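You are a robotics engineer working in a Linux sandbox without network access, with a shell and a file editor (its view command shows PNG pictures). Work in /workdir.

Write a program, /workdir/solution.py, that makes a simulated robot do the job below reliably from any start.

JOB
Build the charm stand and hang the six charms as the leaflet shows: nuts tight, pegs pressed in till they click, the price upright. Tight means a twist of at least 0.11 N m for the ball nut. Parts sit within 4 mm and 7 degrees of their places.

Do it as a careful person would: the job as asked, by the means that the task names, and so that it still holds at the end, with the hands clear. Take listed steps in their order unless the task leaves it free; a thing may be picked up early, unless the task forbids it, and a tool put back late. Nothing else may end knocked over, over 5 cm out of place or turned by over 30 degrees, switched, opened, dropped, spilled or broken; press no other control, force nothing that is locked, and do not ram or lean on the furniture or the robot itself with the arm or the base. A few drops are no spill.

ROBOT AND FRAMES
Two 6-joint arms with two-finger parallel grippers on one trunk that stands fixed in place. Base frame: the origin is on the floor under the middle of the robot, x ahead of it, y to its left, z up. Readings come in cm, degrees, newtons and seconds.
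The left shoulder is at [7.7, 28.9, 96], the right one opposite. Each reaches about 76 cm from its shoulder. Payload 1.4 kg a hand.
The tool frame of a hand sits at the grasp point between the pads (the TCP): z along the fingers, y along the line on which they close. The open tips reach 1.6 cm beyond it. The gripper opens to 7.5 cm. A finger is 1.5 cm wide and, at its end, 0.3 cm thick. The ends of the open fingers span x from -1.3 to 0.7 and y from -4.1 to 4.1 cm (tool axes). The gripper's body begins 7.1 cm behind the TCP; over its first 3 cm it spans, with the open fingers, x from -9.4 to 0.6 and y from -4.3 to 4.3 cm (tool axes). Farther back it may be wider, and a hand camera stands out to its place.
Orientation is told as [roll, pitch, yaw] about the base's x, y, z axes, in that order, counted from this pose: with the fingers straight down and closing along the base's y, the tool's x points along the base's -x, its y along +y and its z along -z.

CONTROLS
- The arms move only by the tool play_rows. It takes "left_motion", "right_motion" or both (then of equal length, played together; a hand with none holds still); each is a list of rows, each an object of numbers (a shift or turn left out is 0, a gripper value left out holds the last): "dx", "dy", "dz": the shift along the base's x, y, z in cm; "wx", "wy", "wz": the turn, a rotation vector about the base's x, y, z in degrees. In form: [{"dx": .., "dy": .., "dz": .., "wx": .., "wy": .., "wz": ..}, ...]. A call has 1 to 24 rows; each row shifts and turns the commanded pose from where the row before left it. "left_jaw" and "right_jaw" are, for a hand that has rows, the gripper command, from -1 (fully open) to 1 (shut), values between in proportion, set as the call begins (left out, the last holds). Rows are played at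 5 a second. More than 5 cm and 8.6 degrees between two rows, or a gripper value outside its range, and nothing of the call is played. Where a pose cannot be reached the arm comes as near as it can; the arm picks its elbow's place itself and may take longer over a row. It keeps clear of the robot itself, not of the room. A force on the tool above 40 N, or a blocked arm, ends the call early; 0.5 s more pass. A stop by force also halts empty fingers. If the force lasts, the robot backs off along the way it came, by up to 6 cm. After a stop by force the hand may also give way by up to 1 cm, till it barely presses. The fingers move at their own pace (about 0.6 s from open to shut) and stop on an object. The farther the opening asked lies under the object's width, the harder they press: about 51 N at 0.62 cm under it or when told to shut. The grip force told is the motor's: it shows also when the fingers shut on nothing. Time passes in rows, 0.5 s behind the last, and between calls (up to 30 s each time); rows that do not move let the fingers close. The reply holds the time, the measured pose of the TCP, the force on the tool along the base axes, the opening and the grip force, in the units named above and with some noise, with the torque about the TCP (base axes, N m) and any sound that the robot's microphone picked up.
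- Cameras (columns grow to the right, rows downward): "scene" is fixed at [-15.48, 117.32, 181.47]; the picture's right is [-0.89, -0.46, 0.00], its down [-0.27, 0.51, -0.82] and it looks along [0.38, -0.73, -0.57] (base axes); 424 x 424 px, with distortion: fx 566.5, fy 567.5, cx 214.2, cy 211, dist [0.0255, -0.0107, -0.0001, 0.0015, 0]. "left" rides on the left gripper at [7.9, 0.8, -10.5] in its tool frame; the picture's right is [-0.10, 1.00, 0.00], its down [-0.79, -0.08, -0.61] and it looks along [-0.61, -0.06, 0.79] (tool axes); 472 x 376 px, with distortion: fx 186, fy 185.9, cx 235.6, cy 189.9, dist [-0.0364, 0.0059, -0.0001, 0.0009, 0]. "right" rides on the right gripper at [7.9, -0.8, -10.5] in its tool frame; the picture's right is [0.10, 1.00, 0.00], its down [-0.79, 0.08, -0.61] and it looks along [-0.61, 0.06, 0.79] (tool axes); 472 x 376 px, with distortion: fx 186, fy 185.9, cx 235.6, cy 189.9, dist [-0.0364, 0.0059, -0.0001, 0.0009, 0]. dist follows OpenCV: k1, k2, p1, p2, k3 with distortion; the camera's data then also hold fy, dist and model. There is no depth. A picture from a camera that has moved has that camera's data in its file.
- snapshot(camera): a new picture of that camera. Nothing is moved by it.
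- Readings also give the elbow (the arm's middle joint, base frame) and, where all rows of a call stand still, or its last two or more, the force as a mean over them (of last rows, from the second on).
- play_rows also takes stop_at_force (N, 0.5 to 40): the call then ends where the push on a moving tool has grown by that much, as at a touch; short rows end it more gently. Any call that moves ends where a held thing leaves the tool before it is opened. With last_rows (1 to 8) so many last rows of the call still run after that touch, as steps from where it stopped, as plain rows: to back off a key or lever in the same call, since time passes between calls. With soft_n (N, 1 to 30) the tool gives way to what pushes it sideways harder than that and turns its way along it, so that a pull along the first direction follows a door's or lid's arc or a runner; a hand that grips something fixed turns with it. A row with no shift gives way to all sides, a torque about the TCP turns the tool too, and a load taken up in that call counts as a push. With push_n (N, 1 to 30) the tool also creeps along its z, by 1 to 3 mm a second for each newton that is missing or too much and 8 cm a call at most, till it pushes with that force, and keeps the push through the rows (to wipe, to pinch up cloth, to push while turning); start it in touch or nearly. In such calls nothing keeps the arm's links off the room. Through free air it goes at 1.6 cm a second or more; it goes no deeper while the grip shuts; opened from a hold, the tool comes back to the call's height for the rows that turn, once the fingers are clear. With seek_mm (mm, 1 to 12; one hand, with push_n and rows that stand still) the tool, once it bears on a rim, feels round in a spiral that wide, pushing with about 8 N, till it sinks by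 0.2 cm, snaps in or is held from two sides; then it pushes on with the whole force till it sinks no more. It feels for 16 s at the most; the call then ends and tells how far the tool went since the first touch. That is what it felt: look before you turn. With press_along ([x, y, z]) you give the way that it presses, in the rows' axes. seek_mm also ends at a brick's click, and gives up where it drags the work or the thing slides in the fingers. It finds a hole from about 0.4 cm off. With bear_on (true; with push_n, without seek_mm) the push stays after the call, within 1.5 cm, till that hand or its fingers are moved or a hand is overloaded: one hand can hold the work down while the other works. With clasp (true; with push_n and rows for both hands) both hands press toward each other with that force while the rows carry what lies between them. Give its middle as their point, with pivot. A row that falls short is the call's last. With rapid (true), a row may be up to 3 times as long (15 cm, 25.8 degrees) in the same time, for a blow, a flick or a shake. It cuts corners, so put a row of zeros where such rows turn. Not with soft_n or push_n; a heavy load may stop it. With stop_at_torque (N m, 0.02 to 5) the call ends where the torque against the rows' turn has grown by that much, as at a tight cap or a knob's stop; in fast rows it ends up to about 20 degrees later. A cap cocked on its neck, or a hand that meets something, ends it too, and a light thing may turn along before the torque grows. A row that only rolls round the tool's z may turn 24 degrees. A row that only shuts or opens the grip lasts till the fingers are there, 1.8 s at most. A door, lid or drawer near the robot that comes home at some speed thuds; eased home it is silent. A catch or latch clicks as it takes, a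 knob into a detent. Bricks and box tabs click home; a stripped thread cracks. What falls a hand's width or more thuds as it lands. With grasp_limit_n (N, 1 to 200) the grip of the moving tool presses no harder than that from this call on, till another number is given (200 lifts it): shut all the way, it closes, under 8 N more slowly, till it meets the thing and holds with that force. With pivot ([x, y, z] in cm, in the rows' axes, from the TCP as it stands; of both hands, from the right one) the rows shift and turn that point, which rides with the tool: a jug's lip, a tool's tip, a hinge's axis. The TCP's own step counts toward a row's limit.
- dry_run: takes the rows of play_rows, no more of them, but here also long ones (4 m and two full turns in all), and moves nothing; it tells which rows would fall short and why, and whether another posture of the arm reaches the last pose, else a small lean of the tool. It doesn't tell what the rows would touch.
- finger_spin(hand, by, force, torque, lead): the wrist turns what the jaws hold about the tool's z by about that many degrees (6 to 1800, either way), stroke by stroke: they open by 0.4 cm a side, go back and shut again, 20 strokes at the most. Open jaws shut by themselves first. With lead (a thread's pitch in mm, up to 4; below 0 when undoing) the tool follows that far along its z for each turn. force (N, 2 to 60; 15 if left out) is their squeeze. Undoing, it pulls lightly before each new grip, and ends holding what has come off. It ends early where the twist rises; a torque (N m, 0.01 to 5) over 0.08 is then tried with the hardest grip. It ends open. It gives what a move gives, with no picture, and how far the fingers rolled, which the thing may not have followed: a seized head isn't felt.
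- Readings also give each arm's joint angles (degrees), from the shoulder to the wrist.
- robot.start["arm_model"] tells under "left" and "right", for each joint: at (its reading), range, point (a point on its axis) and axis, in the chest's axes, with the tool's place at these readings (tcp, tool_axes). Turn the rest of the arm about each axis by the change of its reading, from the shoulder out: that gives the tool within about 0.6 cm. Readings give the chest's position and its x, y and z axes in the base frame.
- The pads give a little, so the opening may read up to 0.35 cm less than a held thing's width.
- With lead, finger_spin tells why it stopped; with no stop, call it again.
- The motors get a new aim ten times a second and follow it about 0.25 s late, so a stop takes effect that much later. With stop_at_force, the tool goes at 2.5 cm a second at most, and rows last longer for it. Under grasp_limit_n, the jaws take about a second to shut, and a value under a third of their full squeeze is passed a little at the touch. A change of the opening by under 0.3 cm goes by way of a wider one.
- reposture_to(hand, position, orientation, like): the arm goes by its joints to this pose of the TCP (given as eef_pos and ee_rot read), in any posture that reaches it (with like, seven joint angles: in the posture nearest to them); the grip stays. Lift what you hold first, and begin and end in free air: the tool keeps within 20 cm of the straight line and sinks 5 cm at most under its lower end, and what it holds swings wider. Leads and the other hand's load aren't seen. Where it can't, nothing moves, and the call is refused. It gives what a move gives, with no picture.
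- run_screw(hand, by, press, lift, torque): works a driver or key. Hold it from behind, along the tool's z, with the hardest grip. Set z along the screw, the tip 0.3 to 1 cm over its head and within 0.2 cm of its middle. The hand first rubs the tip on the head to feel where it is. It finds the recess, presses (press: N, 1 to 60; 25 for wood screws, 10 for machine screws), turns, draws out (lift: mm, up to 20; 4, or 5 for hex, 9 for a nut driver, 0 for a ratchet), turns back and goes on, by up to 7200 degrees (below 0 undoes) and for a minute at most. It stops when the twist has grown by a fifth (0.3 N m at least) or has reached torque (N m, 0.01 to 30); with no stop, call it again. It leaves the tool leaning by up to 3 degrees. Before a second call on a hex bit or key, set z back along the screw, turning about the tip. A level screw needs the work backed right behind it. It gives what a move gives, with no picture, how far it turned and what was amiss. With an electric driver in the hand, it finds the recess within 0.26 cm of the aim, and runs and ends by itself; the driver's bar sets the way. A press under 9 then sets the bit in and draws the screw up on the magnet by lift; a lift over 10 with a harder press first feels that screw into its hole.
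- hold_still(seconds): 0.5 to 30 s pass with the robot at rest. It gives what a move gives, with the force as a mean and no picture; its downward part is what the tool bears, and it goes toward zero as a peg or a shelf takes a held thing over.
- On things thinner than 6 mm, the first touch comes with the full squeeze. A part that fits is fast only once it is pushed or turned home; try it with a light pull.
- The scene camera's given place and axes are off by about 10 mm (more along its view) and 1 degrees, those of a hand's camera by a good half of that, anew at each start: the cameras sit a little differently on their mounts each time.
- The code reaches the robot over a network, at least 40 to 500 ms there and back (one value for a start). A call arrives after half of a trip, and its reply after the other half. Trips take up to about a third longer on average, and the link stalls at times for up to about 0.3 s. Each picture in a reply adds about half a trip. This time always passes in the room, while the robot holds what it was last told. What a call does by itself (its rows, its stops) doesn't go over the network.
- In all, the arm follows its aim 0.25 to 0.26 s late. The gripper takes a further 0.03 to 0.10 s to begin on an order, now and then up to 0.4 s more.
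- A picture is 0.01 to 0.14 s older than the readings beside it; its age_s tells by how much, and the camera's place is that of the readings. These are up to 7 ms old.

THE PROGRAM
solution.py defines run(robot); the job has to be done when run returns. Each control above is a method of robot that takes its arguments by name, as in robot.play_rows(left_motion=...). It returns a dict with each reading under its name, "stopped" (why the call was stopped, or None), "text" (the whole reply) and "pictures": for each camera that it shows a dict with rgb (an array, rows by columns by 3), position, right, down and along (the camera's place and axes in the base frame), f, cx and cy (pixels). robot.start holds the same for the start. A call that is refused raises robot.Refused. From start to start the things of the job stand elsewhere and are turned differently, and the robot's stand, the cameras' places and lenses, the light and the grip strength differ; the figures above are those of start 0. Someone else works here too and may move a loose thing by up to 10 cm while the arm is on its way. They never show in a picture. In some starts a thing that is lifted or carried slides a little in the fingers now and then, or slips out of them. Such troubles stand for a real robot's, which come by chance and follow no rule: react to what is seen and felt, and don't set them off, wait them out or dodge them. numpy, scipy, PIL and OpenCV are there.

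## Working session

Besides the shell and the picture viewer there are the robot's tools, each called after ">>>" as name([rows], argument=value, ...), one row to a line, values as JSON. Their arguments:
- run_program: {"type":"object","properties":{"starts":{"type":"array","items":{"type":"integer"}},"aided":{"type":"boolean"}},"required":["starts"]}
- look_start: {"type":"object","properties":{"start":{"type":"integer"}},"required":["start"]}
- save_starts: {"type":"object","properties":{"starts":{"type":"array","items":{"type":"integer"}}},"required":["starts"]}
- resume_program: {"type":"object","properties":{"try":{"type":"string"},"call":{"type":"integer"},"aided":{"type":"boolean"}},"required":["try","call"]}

Start 0 reads:
clock: 0.0
left_eef_pos: [31.84, 10.71, 95.84]
left_ee_rot: [0.2, -0.5, -0.4]
left_contact_force: [0.0, 0.5, -0.2]
left_moment: [-0.04, 0.01, 0.0]
left_gripper_width: 7.5
left_finger_force: 0.1
left_joint angles: [32.8, 18.9, 0.0, 87.3, 73.5, 90.4, 32.4]
left_elbow: [14.92, 24.31, 121.01]
right_eef_pos: [28.41, -17.46, 99.84]
right_ee_rot: [0.7, 0.1, 0.2]
right_contact_force: [0.7, -0.8, -0.2]
right_moment: [0.0, -0.02, -0.02]
right_gripper_width: 7.5
right_finger_force: 0.1
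right_joint angles: [24.8, 5.1, 0.0, 95.1, 79.6, 89.4, 24.6]
right_elbow: [9.9, -28.21, 122.29]
chest position: [0.0, -0.0, 95.99]
chest axes: [[1.0, 0.0, 0.0], [0.0, 1.0, 0.0], [0.0, 0.0, 1.0]]
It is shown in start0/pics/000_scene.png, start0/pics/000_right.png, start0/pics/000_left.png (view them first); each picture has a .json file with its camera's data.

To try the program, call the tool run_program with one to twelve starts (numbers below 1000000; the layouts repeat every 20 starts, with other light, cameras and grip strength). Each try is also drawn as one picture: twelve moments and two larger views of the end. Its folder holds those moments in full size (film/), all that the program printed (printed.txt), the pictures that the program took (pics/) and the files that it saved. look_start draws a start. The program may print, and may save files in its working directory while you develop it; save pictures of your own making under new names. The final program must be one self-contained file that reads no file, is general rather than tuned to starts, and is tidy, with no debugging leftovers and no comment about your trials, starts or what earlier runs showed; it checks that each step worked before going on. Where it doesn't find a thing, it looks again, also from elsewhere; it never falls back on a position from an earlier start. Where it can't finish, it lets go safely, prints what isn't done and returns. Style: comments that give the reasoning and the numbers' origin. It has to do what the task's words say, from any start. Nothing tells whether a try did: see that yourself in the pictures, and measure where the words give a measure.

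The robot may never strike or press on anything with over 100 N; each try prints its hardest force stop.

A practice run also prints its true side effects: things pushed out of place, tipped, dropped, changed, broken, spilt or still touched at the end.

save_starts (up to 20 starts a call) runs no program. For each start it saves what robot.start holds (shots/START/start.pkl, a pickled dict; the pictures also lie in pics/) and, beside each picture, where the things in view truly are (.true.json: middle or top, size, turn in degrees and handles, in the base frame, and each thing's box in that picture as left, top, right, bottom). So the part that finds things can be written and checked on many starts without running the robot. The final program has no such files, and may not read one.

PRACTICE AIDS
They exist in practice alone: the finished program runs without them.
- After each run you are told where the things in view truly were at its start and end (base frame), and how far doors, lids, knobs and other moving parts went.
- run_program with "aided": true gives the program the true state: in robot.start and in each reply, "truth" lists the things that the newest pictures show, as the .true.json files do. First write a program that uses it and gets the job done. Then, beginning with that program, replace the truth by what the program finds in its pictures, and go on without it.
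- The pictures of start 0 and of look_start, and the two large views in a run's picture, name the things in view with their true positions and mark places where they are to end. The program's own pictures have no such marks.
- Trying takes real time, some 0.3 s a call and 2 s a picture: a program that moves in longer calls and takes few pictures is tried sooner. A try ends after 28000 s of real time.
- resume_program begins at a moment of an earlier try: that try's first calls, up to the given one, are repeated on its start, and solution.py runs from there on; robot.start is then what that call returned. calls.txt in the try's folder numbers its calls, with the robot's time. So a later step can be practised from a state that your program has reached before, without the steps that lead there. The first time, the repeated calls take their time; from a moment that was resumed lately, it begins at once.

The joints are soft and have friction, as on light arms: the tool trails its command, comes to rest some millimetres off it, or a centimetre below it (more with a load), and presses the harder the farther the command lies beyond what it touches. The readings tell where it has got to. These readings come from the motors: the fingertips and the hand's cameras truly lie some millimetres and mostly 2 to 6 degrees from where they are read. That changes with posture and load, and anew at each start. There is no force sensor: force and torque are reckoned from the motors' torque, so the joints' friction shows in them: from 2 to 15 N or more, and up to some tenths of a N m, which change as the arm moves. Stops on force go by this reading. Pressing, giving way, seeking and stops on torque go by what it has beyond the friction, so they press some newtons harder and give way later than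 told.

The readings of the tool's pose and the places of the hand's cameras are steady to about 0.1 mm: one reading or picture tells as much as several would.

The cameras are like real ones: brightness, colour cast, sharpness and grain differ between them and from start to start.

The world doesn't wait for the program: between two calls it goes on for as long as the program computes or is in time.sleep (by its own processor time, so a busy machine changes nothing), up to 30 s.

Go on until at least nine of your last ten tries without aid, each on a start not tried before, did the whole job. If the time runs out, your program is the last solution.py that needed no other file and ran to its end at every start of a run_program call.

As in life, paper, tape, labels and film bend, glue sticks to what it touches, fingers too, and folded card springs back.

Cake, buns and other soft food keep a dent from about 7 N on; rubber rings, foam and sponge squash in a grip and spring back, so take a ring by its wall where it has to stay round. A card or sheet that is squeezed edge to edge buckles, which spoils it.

```bash
cd /workdir; ls -laR . | head -60; for f in start0/pics/*.json; do echo $f; cat $f; echo; done; nproc; free -g
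```

```text
.:
total 16
drwxr-xr-x  4 agent agent 4096 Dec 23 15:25 .
drwxr-xr-x 22 root  root  4096 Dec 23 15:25 ..
drwxr-xr-x  2 agent agent 4096 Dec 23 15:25 pics
drwxr-xr-x  3 agent agent 4096 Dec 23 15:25 start0

./pics:
total 8
drwxr-xr-x 2 agent agent 4096 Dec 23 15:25 .
drwxr-xr-x 4 agent agent 4096 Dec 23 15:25 ..

./start0:
total 12
drwxr-xr-x 3 agent agent 4096 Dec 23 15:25 .
drwxr-xr-x 4 agent agent 4096 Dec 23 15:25 ..
drwxr-xr-x 2 agent agent 4096 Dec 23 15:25 pics

./start0/pics:
total 760
drwxr-xr-x 2 agent agent   4096 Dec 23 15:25 .
drwxr-xr-x 3 agent agent   4096 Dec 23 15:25 ..
-rw-r--r-- 1 agent agent    275 Jan  1  1970 000_left.json
-rw-r--r-- 1 agent agent 230202 Jan  1  1970 000_left.png
-rw-r--r-- 1 agent agent    275 Jan  1  1970 000_right.json
-rw-r--r-- 1 agent agent 236261 Jan  1  1970 000_right.png
-rw-r--r-- 1 agent agent    276 Jan  1  1970 000_scene.json
-rw-r--r-- 1 agent agent 283813 Jan  1  1970 000_scene.png
start0/pics/000_left.json
{"position": [23.92, 11.64, 106.18], "right": [0.1035, 0.9946, 0.0038], "down": [0.7822, -0.0837, 0.6174], "along": [0.6143, -0.061, -0.7867], "f": 186.0, "cx": 235.6, "cy": 189.9, "fy": 185.9, "dist": [-0.0364, 0.0059, -0.0001, 0.0009, 0], "model": "radial", "age_s": 0.028}
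start0/pics/000_right.json
{"position": [20.64, -18.31, 110.35], "right": [-0.1012, 0.9948, 0.0111], "down": [0.7883, 0.0733, 0.6109], "along": [0.607, 0.0705, -0.7916], "f": 186.0, "cx": 235.6, "cy": 189.9, "fy": 185.9, "dist": [-0.0364, 0.0059, -0.0001, 0.0009, 0], "model": "radial", "age_s": 0.035}
start0/pics/000_scene.json
{"position": [-15.48, 117.32, 181.47], "right": [-0.8874, -0.461, 0.0], "down": [-0.265, 0.5101, -0.8183], "along": [0.3772, -0.7261, -0.5748], "f": 566.5, "cx": 214.2, "cy": 211.0, "fy": 567.5, "dist": [0.0255, -0.0107, -0.0001, 0.0015, 0], "model": "radial", "age_s": 0.085}
2
               total        used        free      shared  buff/cache   available
Mem:               3           0           3           0           0           3
Swap:              0           0           0
```

View /workdir/start0/pics/000_scene.png

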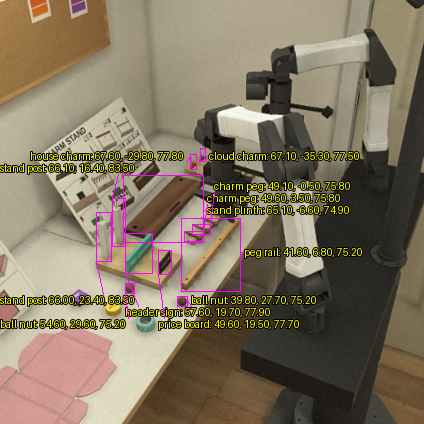

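View /workdir/start0/pics/000_right.png

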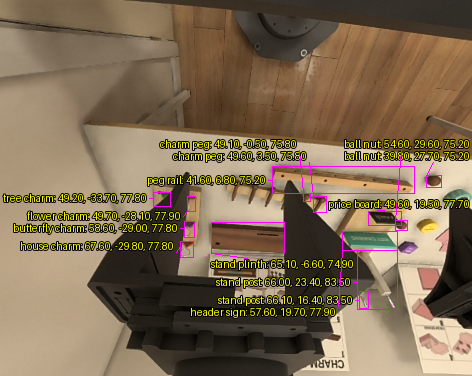

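View /workdir/start0/pics/000_left.png

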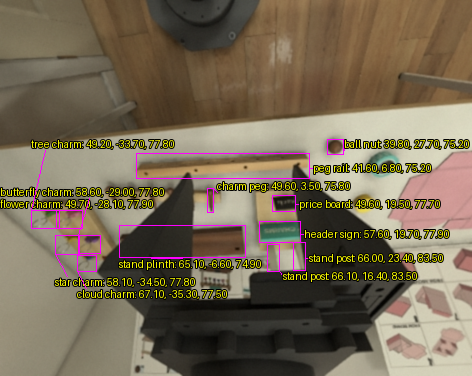

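>>> save_starts(starts=[0,1,2,3,4,5,6,7,8,9,10,11,12,13,14,15,16,17,18,19])

```text
shots/0: start.pkl, pics/000_scene.true.json, pics/000_right.true.json, pics/000_left.true.json
shots/1: start.pkl, pics/000_scene.true.json, pics/000_right.true.json, pics/000_left.true.json
shots/2: start.pkl, pics/000_scene.true.json, pics/000_right.true.json, pics/000_left.true.json
shots/3: start.pkl, pics/000_scene.true.json, pics/000_right.true.json, pics/000_left.true.json
shots/4: start.pkl, pics/000_scene.true.json, pics/000_right.true.json, pics/000_left.true.json
shots/5: start.pkl, pics/000_scene.true.json, pics/000_right.true.json, pics/000_left.true.json
shots/6: start.pkl, pics/000_scene.true.json, pics/000_right.true.json, pics/000_left.true.json
shots/7: start.pkl, pics/000_scene.true.json, pics/000_right.true.json, pics/000_left.true.json
shots/8: start.pkl, pics/000_scene.true.json, pics/000_right.true.json, pics/000_left.true.json
shots/9: start.pkl, pics/000_scene.true.json, pics/000_right.true.json, pics/000_left.true.json
shots/10: start.pkl, pics/000_scene.true.json, pics/000_right.true.json, pics/000_left.true.json
shots/11: start.pkl, pics/000_scene.true.json, pics/000_right.true.json, pics/000_left.true.json
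shots/12: start.pkl, pics/000_scene.true.json, pics/000_right.true.json, pics/000_left.true.json
shots/13: start.pkl, pics/000_scene.true.json, pics/000_right.true.json, pics/000_left.true.json
shots/14: start.pkl, pics/000_scene.true.json, pics/000_right.true.json, pics/000_left.true.json
shots/15: start.pkl, pics/000_scene.true.json, pics/000_right.true.json, pics/000_left.true.json
shots/16: start.pkl, pics/000_scene.true.json, pics/000_right.true.json, pics/000_left.true.json
shots/17: start.pkl, pics/000_scene.true.json, pics/000_right.true.json, pics/000_left.true.json
shots/18: start.pkl, pics/000_scene.true.json, pics/000_right.true.json, pics/000_left.true.json
shots/19: start.pkl, pics/000_scene.true.json, pics/000_right.true.json, pics/000_left.true.json
```

>>> look_start(start=1)

```text
clock: 0.0
left_eef_pos: [26.64, 4.96, 99.7]
left_ee_rot: [-1.0, 0.1, -0.6]
left_contact_force: [0.2, -0.9, 0.1]
left_moment: [-0.01, 0.01, -0.01]
left_gripper_width: 7.49
left_finger_force: 0.0
left_joint angles: [44.7, 17.9, 0.0, 80.0, 81.5, 89.2, 44.1]
left_elbow: [13.19, 22.9, 121.1]
right_eef_pos: [29.11, -26.58, 97.89]
right_ee_rot: [0.6, -0.1, 0.1]
right_contact_force: [-0.5, 1.0, 0.3]
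right_moment: [0.03, -0.03, -0.01]
right_gripper_width: 7.49
right_finger_force: 0.1
right_joint angles: [6.8, 0.9, 0.0, 103.9, 75.0, 89.4, 6.6]
right_elbow: [8.39, -29.71, 122.41]
chest position: [0.03, -0.0, 96.01]
chest axes: [[1.0, 0.0, 0.0], [0.0, 1.0, 0.0], [0.0, 0.0, 1.0]]
pictures: runs/002_start1/pics/000_scene.png, runs/002_start1/pics/000_right.png, runs/002_start1/pics/000_left.png
```

```bash
cd /workdir; ls -R shots/0 runs; for c in scene left right; do python3 -c "
import json
d=json.load(open('shots/0/pics/000_$c.true.json'))
if isinstance(d,list):
  for x in d: print(x)
else: print(json.dumps(d,indent=0)[:5000])
"; done; python3 -c "
import pickle
d=pickle.load(open('shots/0/start.pkl','rb'))
for k,v in d.items():
    if k=='pictures':
        for c,p in v.items(): print(c,{a:(b if a!='rgb' else b.shape) for a,b in p.items()})
    else: print(k,repr(v))
"; python3 -V; pip list 2>/dev/null
```

```text
runs:
002_start1

runs/002_start1:
pics

runs/002_start1/pics:
000_left.json
000_left.png
000_right.json
000_right.png
000_scene.json
000_scene.png

shots/0:
pics
start.pkl

shots/0/pics:
000_left.json
000_left.png
000_left.true.json
000_right.json
000_right.png
000_right.true.json
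000_scene.json
000_scene.png
000_scene.true.json
{
"time_s": 0.0,
"things": [
{
"name": "stand plinth",
"centre": [
65.1,
-6.6,
74.9
],
"size": [
32.4,
10.0,
1.8
],
"yaw": -89.0,
"tilt": 0,
"foot_top_z": [
74.0,
75.8
],
"box": [
123,
175,
203,
242
]
},
{
"name": "stand post",
"centre": [
66.0,
23.4,
83.5
],
"size": [
1.8,
1.8,
17.4
],
"yaw": -89.0,
"tilt": 0,
"foot_top_z": [
74.7,
92.2
],
"box": [
96,
212,
111,
261
]
},
{
"name": "stand post",
"centre": [
66.1,
16.4,
83.5
],
"size": [
1.8,
1.8,
17.4
],
"yaw": -89.0,
"tilt": 0,
"foot_top_z": [
74.7,
92.2
],
"box": [
112,
198,
125,
246
]
},
{
"name": "peg rail",
"centre": [
41.6,
6.8,
75.2
],
"size": [
32.0,
2.4,
1.8
],
"yaw": -91.0,
"tilt": 90,
"foot_top_z": [
74.0,
76.4
],
"box": [
181,
218,
240,
291
]
},
{
"name": "star charm",
"centre": [
58.1,
-34.5,
77.8
],
"size": [
3.2,
0.8,
6.3
],
"yaw": -95.0,
"tilt": 0,
"foot_top_z": [
74.7,
81.0
]
},
{
"name": "flower charm",
"centre": [
49.7,
-28.1,
77.9
],
"size": [
3.2,
0.8,
6.3
],
"yaw": -95.0,
"tilt": 0,
"foot_top_z": [
74.7,
81.0
]
},
{
"name": "cloud charm",
"centre": [
67.1,
-35.3,
77.5
],
"size": [
3.2,
0.8,
5.5
],
"yaw": -95.0,
"tilt": 0,
"foot_top_z": [
74.7,
80.2
],
"box": [
200,
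148,
205,
161
]
},
{
"name": "butterfly charm",
"centre": [
58.6,
-29.0,
77.8
],
"size": [
3.2,
0.8,
6.2
],
"yaw": -95.0,
"tilt": 0,
"foot_top_z": [
74.7,
80.9
]
},
{
"name": "tree charm",
"centre": [
49.2,
-33.7,
77.8
],
"size": [
3.2,
0.8,
6.2
],
"yaw": -95.0,
"tilt": 0,
"foot_top_z": [
74.7,
80.9
]
},
{
"name": "house charm",
"centre": [
67.6,
-29.8,
77.8
],
"size": [
3.2,
0.8,
6.2
],
"yaw": -95.0,
"tilt": 0,
"foot_top_z": [
74.7,
80.9
],
"box": [
190,
154,
196,
169
]
},
{
"name": "header sign",
"centre": [
57.6,
19.7,
77.9
],
"size": [
12.4,
1.0,
6.0
],
"yaw": -89.0,
"tilt": 0,
"foot_top_z": [
74.9,
80.9
],
"box": [
125,
233,
152,
273
]
},
{
"name": "price board",
"centre": [
49.6,
19.5,
77.7
],
"size": [
6.0,
0.5,
4.8
],
"yaw": -89.0,
"tilt": 0,
"foot_top_z": [
75.3,
80.1
],
"box": [
158,
250,
171,
274
]
},
{
"name": "ball nut",
"centre": [
39.8,
27.7,
75.2
],
"size": [
2.6,
2.6,
2.3
],
"yaw": 30.0,
"tilt": 0,
"foot_top_z": [
74.0,
76.3
],
"box": [
177,
296,
187,
306
]
},
{
"name": "ball nut",
"centre": [
54.6,
29.6,
75.2
],
"size": [
2.6,
2.6,
2.3
],
"yaw": 90.0,
"tilt": 0,
"foot_top_z": [
74.0,
76.3
],
"box": [
125,
283,
134,
293
]
},
{
"name": "charm peg",
"centre": [
49.6,
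3.5,
75.8
],
"size": [
1.4,
1.4,
6.0
],
"yaw": -97.0,
"tilt": 90,
"foot_top_z": [
75.0,
76.7
],
"box": [
184,
231,
203,
241
]
},
{
"name": "charm peg",
"centre": [
49.1,
-0.5,
75.8
],
"size": [
1.4,
1.4,
6.0
],
"yaw": -97.0,
"tilt": 90,
"foot_top_z": [
75.0,
76.7
],
"box": [
192,
224,
210,
234
]
}
]
}
{
"time_s": 0.0,
"things": [
{
"name": "stand plinth",
"centre": [
65.1,
-6.6,
74.9
],
"size": [
32.4,
10.0,
1.8
],
"yaw": -89.0,
"tilt": 0,
"foot_top_z": [
74.0,
75.8
],
"box": [
119,
225,
245,
257
]
},
{
"name": "stand post",
"centre": [
66.0,
23.4,
83.5
],
"size": [
1.8,
1.8,
17.4
],
"yaw": -89.0,
"tilt": 0,
"foot_top_z": [
74.7,
92.2
],
"box": [
293,
242,
305,
270
]
},
{
"name": "stand post",
"centre": [
66.1,
16.4,
83.5
],
"size": [
1.8,
1.8,
17.4
],
"yaw": -89.0,
"tilt": 0,
"foot_top_z": [
74.7,
92.2
],
"box": [
267,
244,
279,
271
]
},
{
"name": "peg rail",
"centre": [
41.6,
6.8,
75.2
],
"size": [
32.0,
2.4,
1.8
],
"yaw": -91.0,
"tilt": 90,
"foot_top_z": [
74.0,
76.4
],
"box": [
136,
153,
309,
178
]
},
{
"name": "star charm",
"centre": [
58.1,
-34.5,
77.8
],
"size": [
3.2,
0.8,
6.3
],
"yaw": -95.0,
"tilt": 0,
"foot_top_z": [
74.7,
81.0
],
"box": [
55,
235,
79,
254
]
},
{
"name": "flower charm",
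"centre": [
49.7,
-28.1,
77.9
],
"size": [
3.2,
0.8,
6.3
],
"yaw": -95.0,
"tilt": 0,
"foot_top_z": [
74.7,
81.0
],
"box": [
56,
210,
82,
228
]
},
{
"name": "cloud charm",
"centre": [
67.1,
-35.3,
77.5
],
"size": [
3.2,
0.8,
5.5
],
"yaw": -95.0,
"tilt": 0,
"foot_top_z": [
74.7,
80.2
],
"box": [
77,
255,
96,
271
]
},
{
"name": "butterfly charm",
"centre": [
58.6,
-29.0,
77.8
],
"size": [
3.2,
0.8,
6.2
],
"yaw": -95.0,
"tilt": 0,
"foot_top_z": [
74.7,
80.9
],
"box": [
78,
235,
100,
253
]
},
{
"name": "tree charm",
"centre": [
49.2,
-33.7,
77.8
],
"size": [
3.2,
0.8,
6.2
],
"yaw": -95.0,
"tilt": 0,
"foot_top_z": [
74.7,
80.9
],
"box": [
31,
210,
59,
228
]
},
{
"name": "house charm",
"centre": [
67.6,
-29.8,
77.8
],
"size": [
3.2,
0.8,
6.2
],
"yaw": -95.0,
"tilt": 0,
"foot_top_z": [
74.7,
80.9
]
},
{
"name": "header sign",
"centre": [
57.6,
19.7,
77.9
],
"size": [
12.4,
1.0,
6.0
],
"yaw": -89.0,
"tilt": 0,
"foot_top_z": [
74.9,
80.9
],
"box": [
259,
221,
300,
242
]
},
{
"name": "price board",
"centre": [
49.6,
19.5,
77.7
],
"size": [
6.0,
0.5,
4.8
],
"yaw": -89.0,
"tilt": 0,
"foot_top_z": [
75.3,
80.1
],
"box": [
272,
195,
295,
211
]
},
{
"name": "ball nut",
"centre": [
39.8,
27.7,
75.2
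],
"size": [
2.6,
2.6,
2.3
],
"yaw": 30.0,
"tilt": 0,
"foot_top_z": [
74.0,
76.3
],
"box": [
327,
139,
343,
154
]
},
{
"name": "ball nut",
"centre": [
54.6,
29.6,
75.2
],
"size": [
2.6,
2.6,
2.3
],
"yaw": 90.0,
"tilt": 0,
"foot_top_z": [
74.0,
76.3
]
},
{
"name": "charm peg",
"centre": [
49.6,
3.5,
75.8
],
"size": [
1.4,
1.4,
6.0
],
"yaw": -97.0,
"tilt": 90,
"foot_top_z": [
75.0,
76.7
],
"box": [
207,
188,
213,
212
]
},
{
"name": "charm peg",
"centre": [
49.1,
-0.5,
75.8
],
"size": [
1.4,
1.4,
6.0
],
"yaw": -97.0,
"tilt": 90,
"foot_top_z": [
75.0,
76.7
]
}
]
}
{
"time_s": 0.0,
"things": [
{
"name": "stand plinth",
"centre": [
65.1,
-6.6,
74.9
],
"size": [
32.4,
10.0,
1.8
],
"yaw": -89.0,
"tilt": 0,
"foot_top_z": [
74.0,
75.8
],
"box": [
211,
222,
284,
253
]
},
{
"name": "stand post",
"centre": [
66.0,
23.4,
83.5
],
"size": [
1.8,
1.8,
17.4
],
"yaw": -89.0,
"tilt": 0,
"foot_top_z": [
74.7,
92.2
],
"box": [
357,
250,
397,
309
]
},
{
"name": "stand post",
"centre": [
66.1,
16.4,
83.5
],
"size": [
1.8,
1.8,
17.4
],
"yaw": -89.0,
"tilt": 0,
"foot_top_z": [
74.7,
92.2
],
"box": [
359,
291,
368,
308
]
},
{
"name": "peg rail",
"centre": [
41.6,
6.8,
75.2
],
"size": [
32.0,
2.4,
1.8
],
"yaw": -91.0,
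"tilt": 90,
"foot_top_z": [
74.0,
76.4
],
"box": [
272,
166,
414,
193
]
},
{
"name": "star charm",
"centre": [
58.1,
-34.5,
77.8
],
"size": [
3.2,
0.8,
6.3
],
"yaw": -95.0,
"tilt": 0,
"foot_top_z": [
74.7,
81.0
]
},
{
"name": "flower charm",
"centre": [
49.7,
-28.1,
77.9
],
"size": [
3.2,
0.8,
6.3
],
"yaw": -95.0,
"tilt": 0,
"foot_top_z": [
74.7,
81.0
],
"box": [
187,
196,
195,
211
]
},
{
"name": "cloud charm",
"centre": [
67.1,
-35.3,
77.5
],
"size": [
3.2,
0.8,
5.5
],
"yaw": -95.0,
"tilt": 0,
"foot_top_z": [
74.7,
80.2
]
},
{
"name": "butterfly charm",
"centre": [
58.6,
-29.0,
77.8
],
"size": [
3.2,
0.8,
6.2
],
"yaw": -95.0,
"tilt": 0,
"foot_top_z": [
74.7,
80.9
],
"box": [
184,
221,
194,
237
]
},
{
"name": "tree charm",
"centre": [
49.2,
-33.7,
77.8
],
"size": [
3.2,
0.8,
6.2
],
"yaw": -95.0,
"tilt": 0,
"foot_top_z": [
74.7,
80.9
],
"box": [
153,
192,
170,
206
]
},
{
"name": "house charm",
"centre": [
67.6,
-29.8,
77.8
],
"size": [
3.2,
0.8,
6.2
],
"yaw": -95.0,
"tilt": 0,
"foot_top_z": [
74.7,
80.9
],
"box": [
180,
241,
193,
257
]
},
{
"name": "header sign",
"centre": [
57.6,
19.7,
77.9
],
"size": [
12.4,
1.0,
6.0
],
"yaw": -89.0,
"tilt": 0,
"foot_top_z": [
74.9,
80.9
],
"box": [
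342,
231,
397,
250
]
},
{
"name": "price board",
"centre": [
49.6,
19.5,
77.7
],
"size": [
6.0,
0.5,
4.8
],
"yaw": -89.0,
"tilt": 0,
"foot_top_z": [
75.3,
80.1
],
"box": [
368,
211,
401,
225
]
},
{
"name": "ball nut",
"centre": [
39.8,
27.7,
75.2
],
"size": [
2.6,
2.6,
2.3
],
"yaw": 30.0,
"tilt": 0,
"foot_top_z": [
74.0,
76.3
],
"box": [
426,
175,
441,
187
]
},
{
"name": "ball nut",
"centre": [
54.6,
29.6,
75.2
],
"size": [
2.6,
2.6,
2.3
],
"yaw": 90.0,
"tilt": 0,
"foot_top_z": [
74.0,
76.3
],
"box": [
395,
220,
407,
230
]
},
{
"name": "charm peg",
"centre": [
49.6,
3.5,
75.8
],
"size": [
1.4,
1.4,
6.0
],
"yaw": -97.0,
"tilt": 90,
"foot_top_z": [
75.0,
76.7
],
"box": [
313,
196,
326,
212
]
},
{
"name": "charm peg",
"centre": [
49.1,
-0.5,
75.8
],
"size": [
1.4,
1.4,
6.0
],
"yaw": -97.0,
"tilt": 90,
"foot_top_z": [
75.0,
76.7
],
"box": [
303,
193,
310,
201
]
}
]
}
stopped None
text 'clock: 0.0\nleft_eef_pos: [31.84, 10.71, 95.84]\nleft_ee_rot: [0.2, -0.5, -0.4]\nleft_contact_force: [0.0, 0.5, -0.2]\nleft_moment: [-0.04, 0.01, 0.0]\nleft_gripper_width: 7.5\nleft_finger_force: 0.1\nleft_joint angles: [32.8, 18.9, 0.0, 87.3, 73.5, 90.4, 32.4]\nleft_elbow: [14.92, 24.31, 121.01]\nright_eef_pos: [28.41, -17.46, 99.84]\nright_ee_rot: [0.7, 0.1, 0.2]\nright_contact_force: [0.7, -0.8, -0.2]\nright_moment: [0.0, -0.02, -0.02]\nright_gripper_width: 7.5\nright_finger_force: 0.1\nright_joint angles: [24.8, 5.1, 0.0, 95.1, 79.6, 89.4, 24.6]\nright_elbow: [9.9, -28.21, 122.29]\nchest position: [0.0, -0.0, 95.99]\nchest axes: [[1.0, 0.0, 0.0], [0.0, 1.0, 0.0], [0.0, 0.0, 1.0]]'
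clock 0.0
left_eef_pos [31.84, 10.71, 95.84]
left_ee_rot [0.2, -0.5, -0.4]
left_contact_force [0.0, 0.5, -0.2]
left_moment [-0.04, 0.01, 0.0]
left_gripper_width 7.5
left_finger_force 0.1
left_joint angles [32.8, 18.9, 0.0, 87.3, 73.5, 90.4, 32.4]
left_elbow [14.92, 24.31, 121.01]
right_eef_pos [28.41, -17.46, 99.84]
right_ee_rot [0.7, 0.1, 0.2]
right_contact_force [0.7, -0.8, -0.2]
right_moment [0.0, -0.02, -0.02]
right_gripper_width 7.5
right_finger_force 0.1
right_joint angles [24.8, 5.1, 0.0, 95.1, 79.6, 89.4, 24.6]
right_elbow [9.9, -28.21, 122.29]
chest position [0.0, -0.0, 95.99]
chest axes [[1.0, 0.0, 0.0], [0.0, 1.0, 0.0], [0.0, 0.0, 1.0]]
scene {'position': array([-15.48, 117.32, 181.47]), 'right': array([-0.8874, -0.461 ,  0.    ]), 'down': array([-0.265 ,  0.5101, -0.8183]), 'along': array([ 0.3772, -0.7261, -0.5748]), 'f': 566.5, 'cx': 214.2, 'cy': 211.0, 'fy': 567.5, 'dist': array([ 0.0255, -0.0107, -0.0001,  0.0015,  0.    ]), 'model': 'radial', 'age_s': 0.085, 'rgb': (424, 424, 3)}
right {'position': array([ 20.64, -18.31, 110.35]), 'right': array([-0.1012,  0.9948,  0.0111]), 'down': array([0.7883, 0.0733, 0.6109]), 'along': array([ 0.607 ,  0.0705, -0.7916]), 'f': 186.0, 'cx': 235.6, 'cy': 189.9, 'fy': 185.9, 'dist': array([-0.0364,  0.0059, -0.0001,  0.0009,  0.    ]), 'model': 'radial', 'age_s': 0.035, 'rgb': (376, 472, 3)}
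left {'position': array([ 23.92,  11.64, 106.18]), 'right': array([0.1035, 0.9946, 0.0038]), 'down': array([ 0.7822, -0.0837,  0.6174]), 'along': array([ 0.6143, -0.061 , -0.7867]), 'f': 186.0, 'cx': 235.6, 'cy': 189.9, 'fy': 185.9, 'dist': array([-0.0364,  0.0059, -0.0001,  0.0009,  0.    ]), 'model': 'radial', 'age_s': 0.028, 'rgb': (376, 472, 3)}
arm_model {'left': {'at': [32.75, 18.9, 0.0, 87.28, 73.55, 90.42, 32.39], 'range': [[-148.0, 173.0], [-88.0, 118.0], [0.0, 0.0], [2.0, 175.0], [-88.0, 88.0], [2.0, 178.0], [-118.0, 118.0]], 'point': [[6.0, 30.0, -4.09], [7.68, 28.92, 0.0], [7.68, 28.92, 0.0], [14.87, 24.29, 24.98], [36.07, 10.65, 23.91], [39.42, 8.5, 16.53], [36.13, 10.65, 12.98]], 'axis': [[0.0, 0.0, -1.0], [0.541, 0.841, 0.0], [0.0, 0.0, 0.0], [0.541, 0.841, 0.0], [0.541, 0.841, 0.0], [0.841, -0.541, 0.0046], [-0.0079, -0.0037, 1.0]], 'slides': [False, False, False, False, False, False, False], 'tcp': [31.83, 10.73, -0.16], 'tool_axes': [[-1.0, 0.0063, -0.0079], [0.0063, 1.0, 0.0037], [0.0079, 0.0037, -1.0]]}, 'right': {'at': [24.76, 5.09, 0.0, 95.12, 79.61, 89.37, 24.56], 'range': [[-148.0, 173.0], [-88.0, 118.0], [0.0, 0.0], [2.0, 175.0], [-88.0, 88.0], [2.0, 178.0], [-118.0, 118.0]], 'point': [[6.0, -30.0, -4.09], [7.82, -29.16, 0.0], [7.82, -29.16, 0.0], [9.94, -28.18, 26.3], [32.8, -17.63, 27.86], [36.41, -15.97, 20.47], [32.82, -17.59, 16.93]], 'axis': [[0.0, 0.0, 1.0], [-0.4189, 0.9081, 0.0], [0.0, 0.0, 0.0], [-0.4189, 0.9081, 0.0], [-0.4189, 0.9081, 0.0], [-0.908, -0.4189, -0.0033], [-0.0017, 0.0114, -0.9999]], 'slides': [False, False, False, False, False, False, False], 'tcp': [28.4, -17.45, 3.84], 'tool_axes': [[-1.0, -0.0035, 0.0016], [-0.0035, 0.9999, 0.0114], [-0.0017, 0.0114, -0.9999]]}}
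Python 3.13.15
```

View /workdir/runs/002_start1/pics/000_scene.png

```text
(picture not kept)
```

```bash
cd /workdir; mkdir -p v; python3 -c "
from PIL import Image
for k in range(2):
  W=Image.new('RGB',(424*4,424*3))
  for i in range(10):
    s=k*10+i
    im=Image.open(f'shots/{s}/pics/000_scene.png').resize((424,424))
    W.paste(im,((i%4)*424,(i//4)*424))
  W.save(f'v/scenes{k}.png')
"; for s in $(seq 0 19); do python3 -c "
import json
from PIL import Image
d=json.load(open('shots/$s/pics/000_scene.json'));print($s,d['position'],d['f'],Image.open('shots/$s/pics/000_scene.png').size,Image.open('shots/$s/pics/000_left.png').size, json.load(open('shots/$s/pics/000_left.json'))['f'])"; done; python3 -c "import cv2,scipy,numpy;print(cv2.__version__,scipy.__version__,numpy.__version__)"; python3 -c "import torch"; python3 -c "import sklearn"; python3 -c "import matplotlib"; python3 -c "import numba"; which gcc g++ cc clang; python3 -c "help('modules')" 2>/dev/null | tr -s ' \n' ' ' | head -c 5000
```

```text
0 [-15.48, 117.32, 181.47] 566.5 (424, 424) (472, 376) 186.0
1 [-2.45, 65.62, 114.72] 405.7 (424, 424) (472, 376) 186.0
2 [-10.09, 86.09, 214.51] 566.5 (424, 424) (472, 376) 186.0
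3 [29.43, 60.01, 148.16] 450.2 (424, 424) (472, 376) 186.0
4 [61.03, 48.28, 137.18] 493.3 (424, 424) (472, 376) 186.0
5 [23.12, 63.58, 150.04] 447.5 (424, 424) (472, 376) 186.0
6 [1.43, 62.16, 192.56] 566.5 (424, 424) (472, 376) 186.0
7 [27.68, 21.2, 174.57] 396.2 (424, 424) (472, 376) 186.0
8 [10.68, 85.04, 171.95] 566.5 (424, 424) (472, 376) 186.0
9 [15.37, 48.64, 164.19] 390.6 (424, 424) (472, 376) 186.0
10 [26.31, 59.38, 136.4] 481.0 (424, 424) (472, 376) 186.0
11 [15.42, 53.99, 157.96] 380.9 (424, 424) (472, 376) 186.0
12 [-21.11, 158.56, 214.9] 566.5 (424, 424) (472, 376) 186.0
13 [18.96, 26.22, 175.8] 410.0 (424, 424) (472, 376) 186.0
14 [4.32, 91.2, 156.96] 566.5 (424, 424) (472, 376) 186.0
15 [18.41, 54.26, 158.75] 416.7 (424, 424) (472, 376) 186.0
16 [12.12, -21.17, 211.13] 513.8 (424, 424) (472, 376) 186.0
17 [4.38, 102.72, 133.96] 550.0 (424, 424) (472, 376) 186.0
18 [17.84, 57.95, 138.87] 409.5 (424, 424) (472, 376) 186.0
19 [5.68, 75.34, 118.86] 432.6 (424, 424) (472, 376) 186.0
4.12.0 1.16.1 2.3.5
 Please wait a moment while I gather a list of all available modules... OpenGL _stat fcntl readline PIL _statistics filecmp reprlib __future__ _string fileinput resource __hello__ _strptime fnmatch rlcompleter __phello__ _struct fractions robot_link _abc _suggestions fsspec runpy _aix_support _symtable ftplib sched _android_support _sysconfig functools scipy _apple_support _sysconfigdata__linux_x86_64-linux-gnu gc secrets _ast _testbuffer genericpath select _asyncio _testcapi getopt selectors _bisect _testclinic getpass shelve _blake2 _testclinic_limited gettext shlex _bz2 _testexternalinspection glfw shutil _codecs _testimportmultiple glob signal _codecs_cn _testinternalcapi graphlib site _codecs_hk _testlimitedcapi grp smtplib _codecs_iso2022 _testmultiphase gzip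 socket _codecs_jp _testsinglephase hashlib socketserver _codecs_kr _thread heapq sqlite3 _codecs_tw _threading_local hmac sre_compile _collections _tokenize html sre_constants _collections_abc _tracemalloc http sre_parse _colorize _typing idlelib ssl _compat_pickle _uuid imaplib stat _compression _warnings importlib statistics _contextvars _weakref importlib_resources string _csv _weakrefset inspect stringprep _ctypes _xxtestfuzz io struct _ctypes_test _zoneinfo ipaddress subprocess _curses abc itertools symtable _curses_panel absl json sys _datetime antigravity keyword sysconfig _dbm argparse linecache syslog _decimal array locale tabnanny _elementtree ast logging tarfile _functools asyncio lzma tempfile _gdbm atexit mailbox termios _hashlib base64 marshal test _heapq bdb math textwrap _imp binascii mimetypes this _interpchannels bisect mmap threading _interpqueues builtins modulefinder time _interpreters bz2 mujoco timeit _io cProfile multiprocessing tkinter _ios_support calendar netrc token _json cmath ntpath tokenize _locale cmd nturl2path tomllib _lsprof code numbers trace _lzma codecs numpy traceback _markupbase codeop opcode tracemalloc _md5 collections operator tty _multibytecodec colorsys optparse turtle _multiprocessing compileall os turtledemo _opcode concurrent pathlib types _opcode_metadata configparser pdb typing _operator contextlib pickle typing_extensions _osx_support contextvars pickletools unicodedata _pickle copy pkgutil unittest _posixshmem copyreg platform urllib _posixsubprocess csv plistlib uuid _py_abc ctypes poplib venv _pydatetime curses posix warnings _pydecimal cv2 posixpath wave _pyio dataclasses pprint weakref _pylong datetime profile webbrowser _pyrepl dbm pstats wsgiref _queue decimal pty xml _random difflib pwd xmlrpc _sha1 dis py_compile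 xxlimited _sha2 doctest pyclbr xxlimited_35 _sha3 email pydoc xxsubtype _signal encodings pydoc_data zipapp _sitebuiltins ensurepip pyexpat zipfile _socket enum queue zipimport _sqlite3 errno quopri zipp _sre etils random zlib _ssl faulthandler re zoneinfo Enter any module name to get more help. Or, type "modules spam" to search for modules whose name or summary contain the string "spam". Traceback (most recent call last):
  File "<string>", line 1, in <module>
    import torch
ModuleNotFoundError: No module named 'torch'
Traceback (most recent call last):
  File "<string>", line 1, in <module>
    import sklearn
ModuleNotFoundError: No module named 'sklearn'
Traceback (most recent call last):
  File "<string>", line 1, in <module>
    import matplotlib
ModuleNotFoundError: No module named 'matplotlib'
Traceback (most recent call last):
  File "<string>", line 1, in <module>
    import numba
ModuleNotFoundError: No module named 'numba'
which: no gcc in (/usr/local/sbin:/usr/local/bin:/usr/sbin:/usr/bin:/sbin:/bin)
which: no g++ in (/usr/local/sbin:/usr/local/bin:/usr/sbin:/usr/bin:/sbin:/bin)
which: no cc in (/usr/local/sbin:/usr/local/bin:/usr/sbin:/usr/bin:/sbin:/bin)
which: no clang in (/usr/local/sbin:/usr/local/bin:/usr/sbin:/usr/bin:/sbin:/bin)
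```

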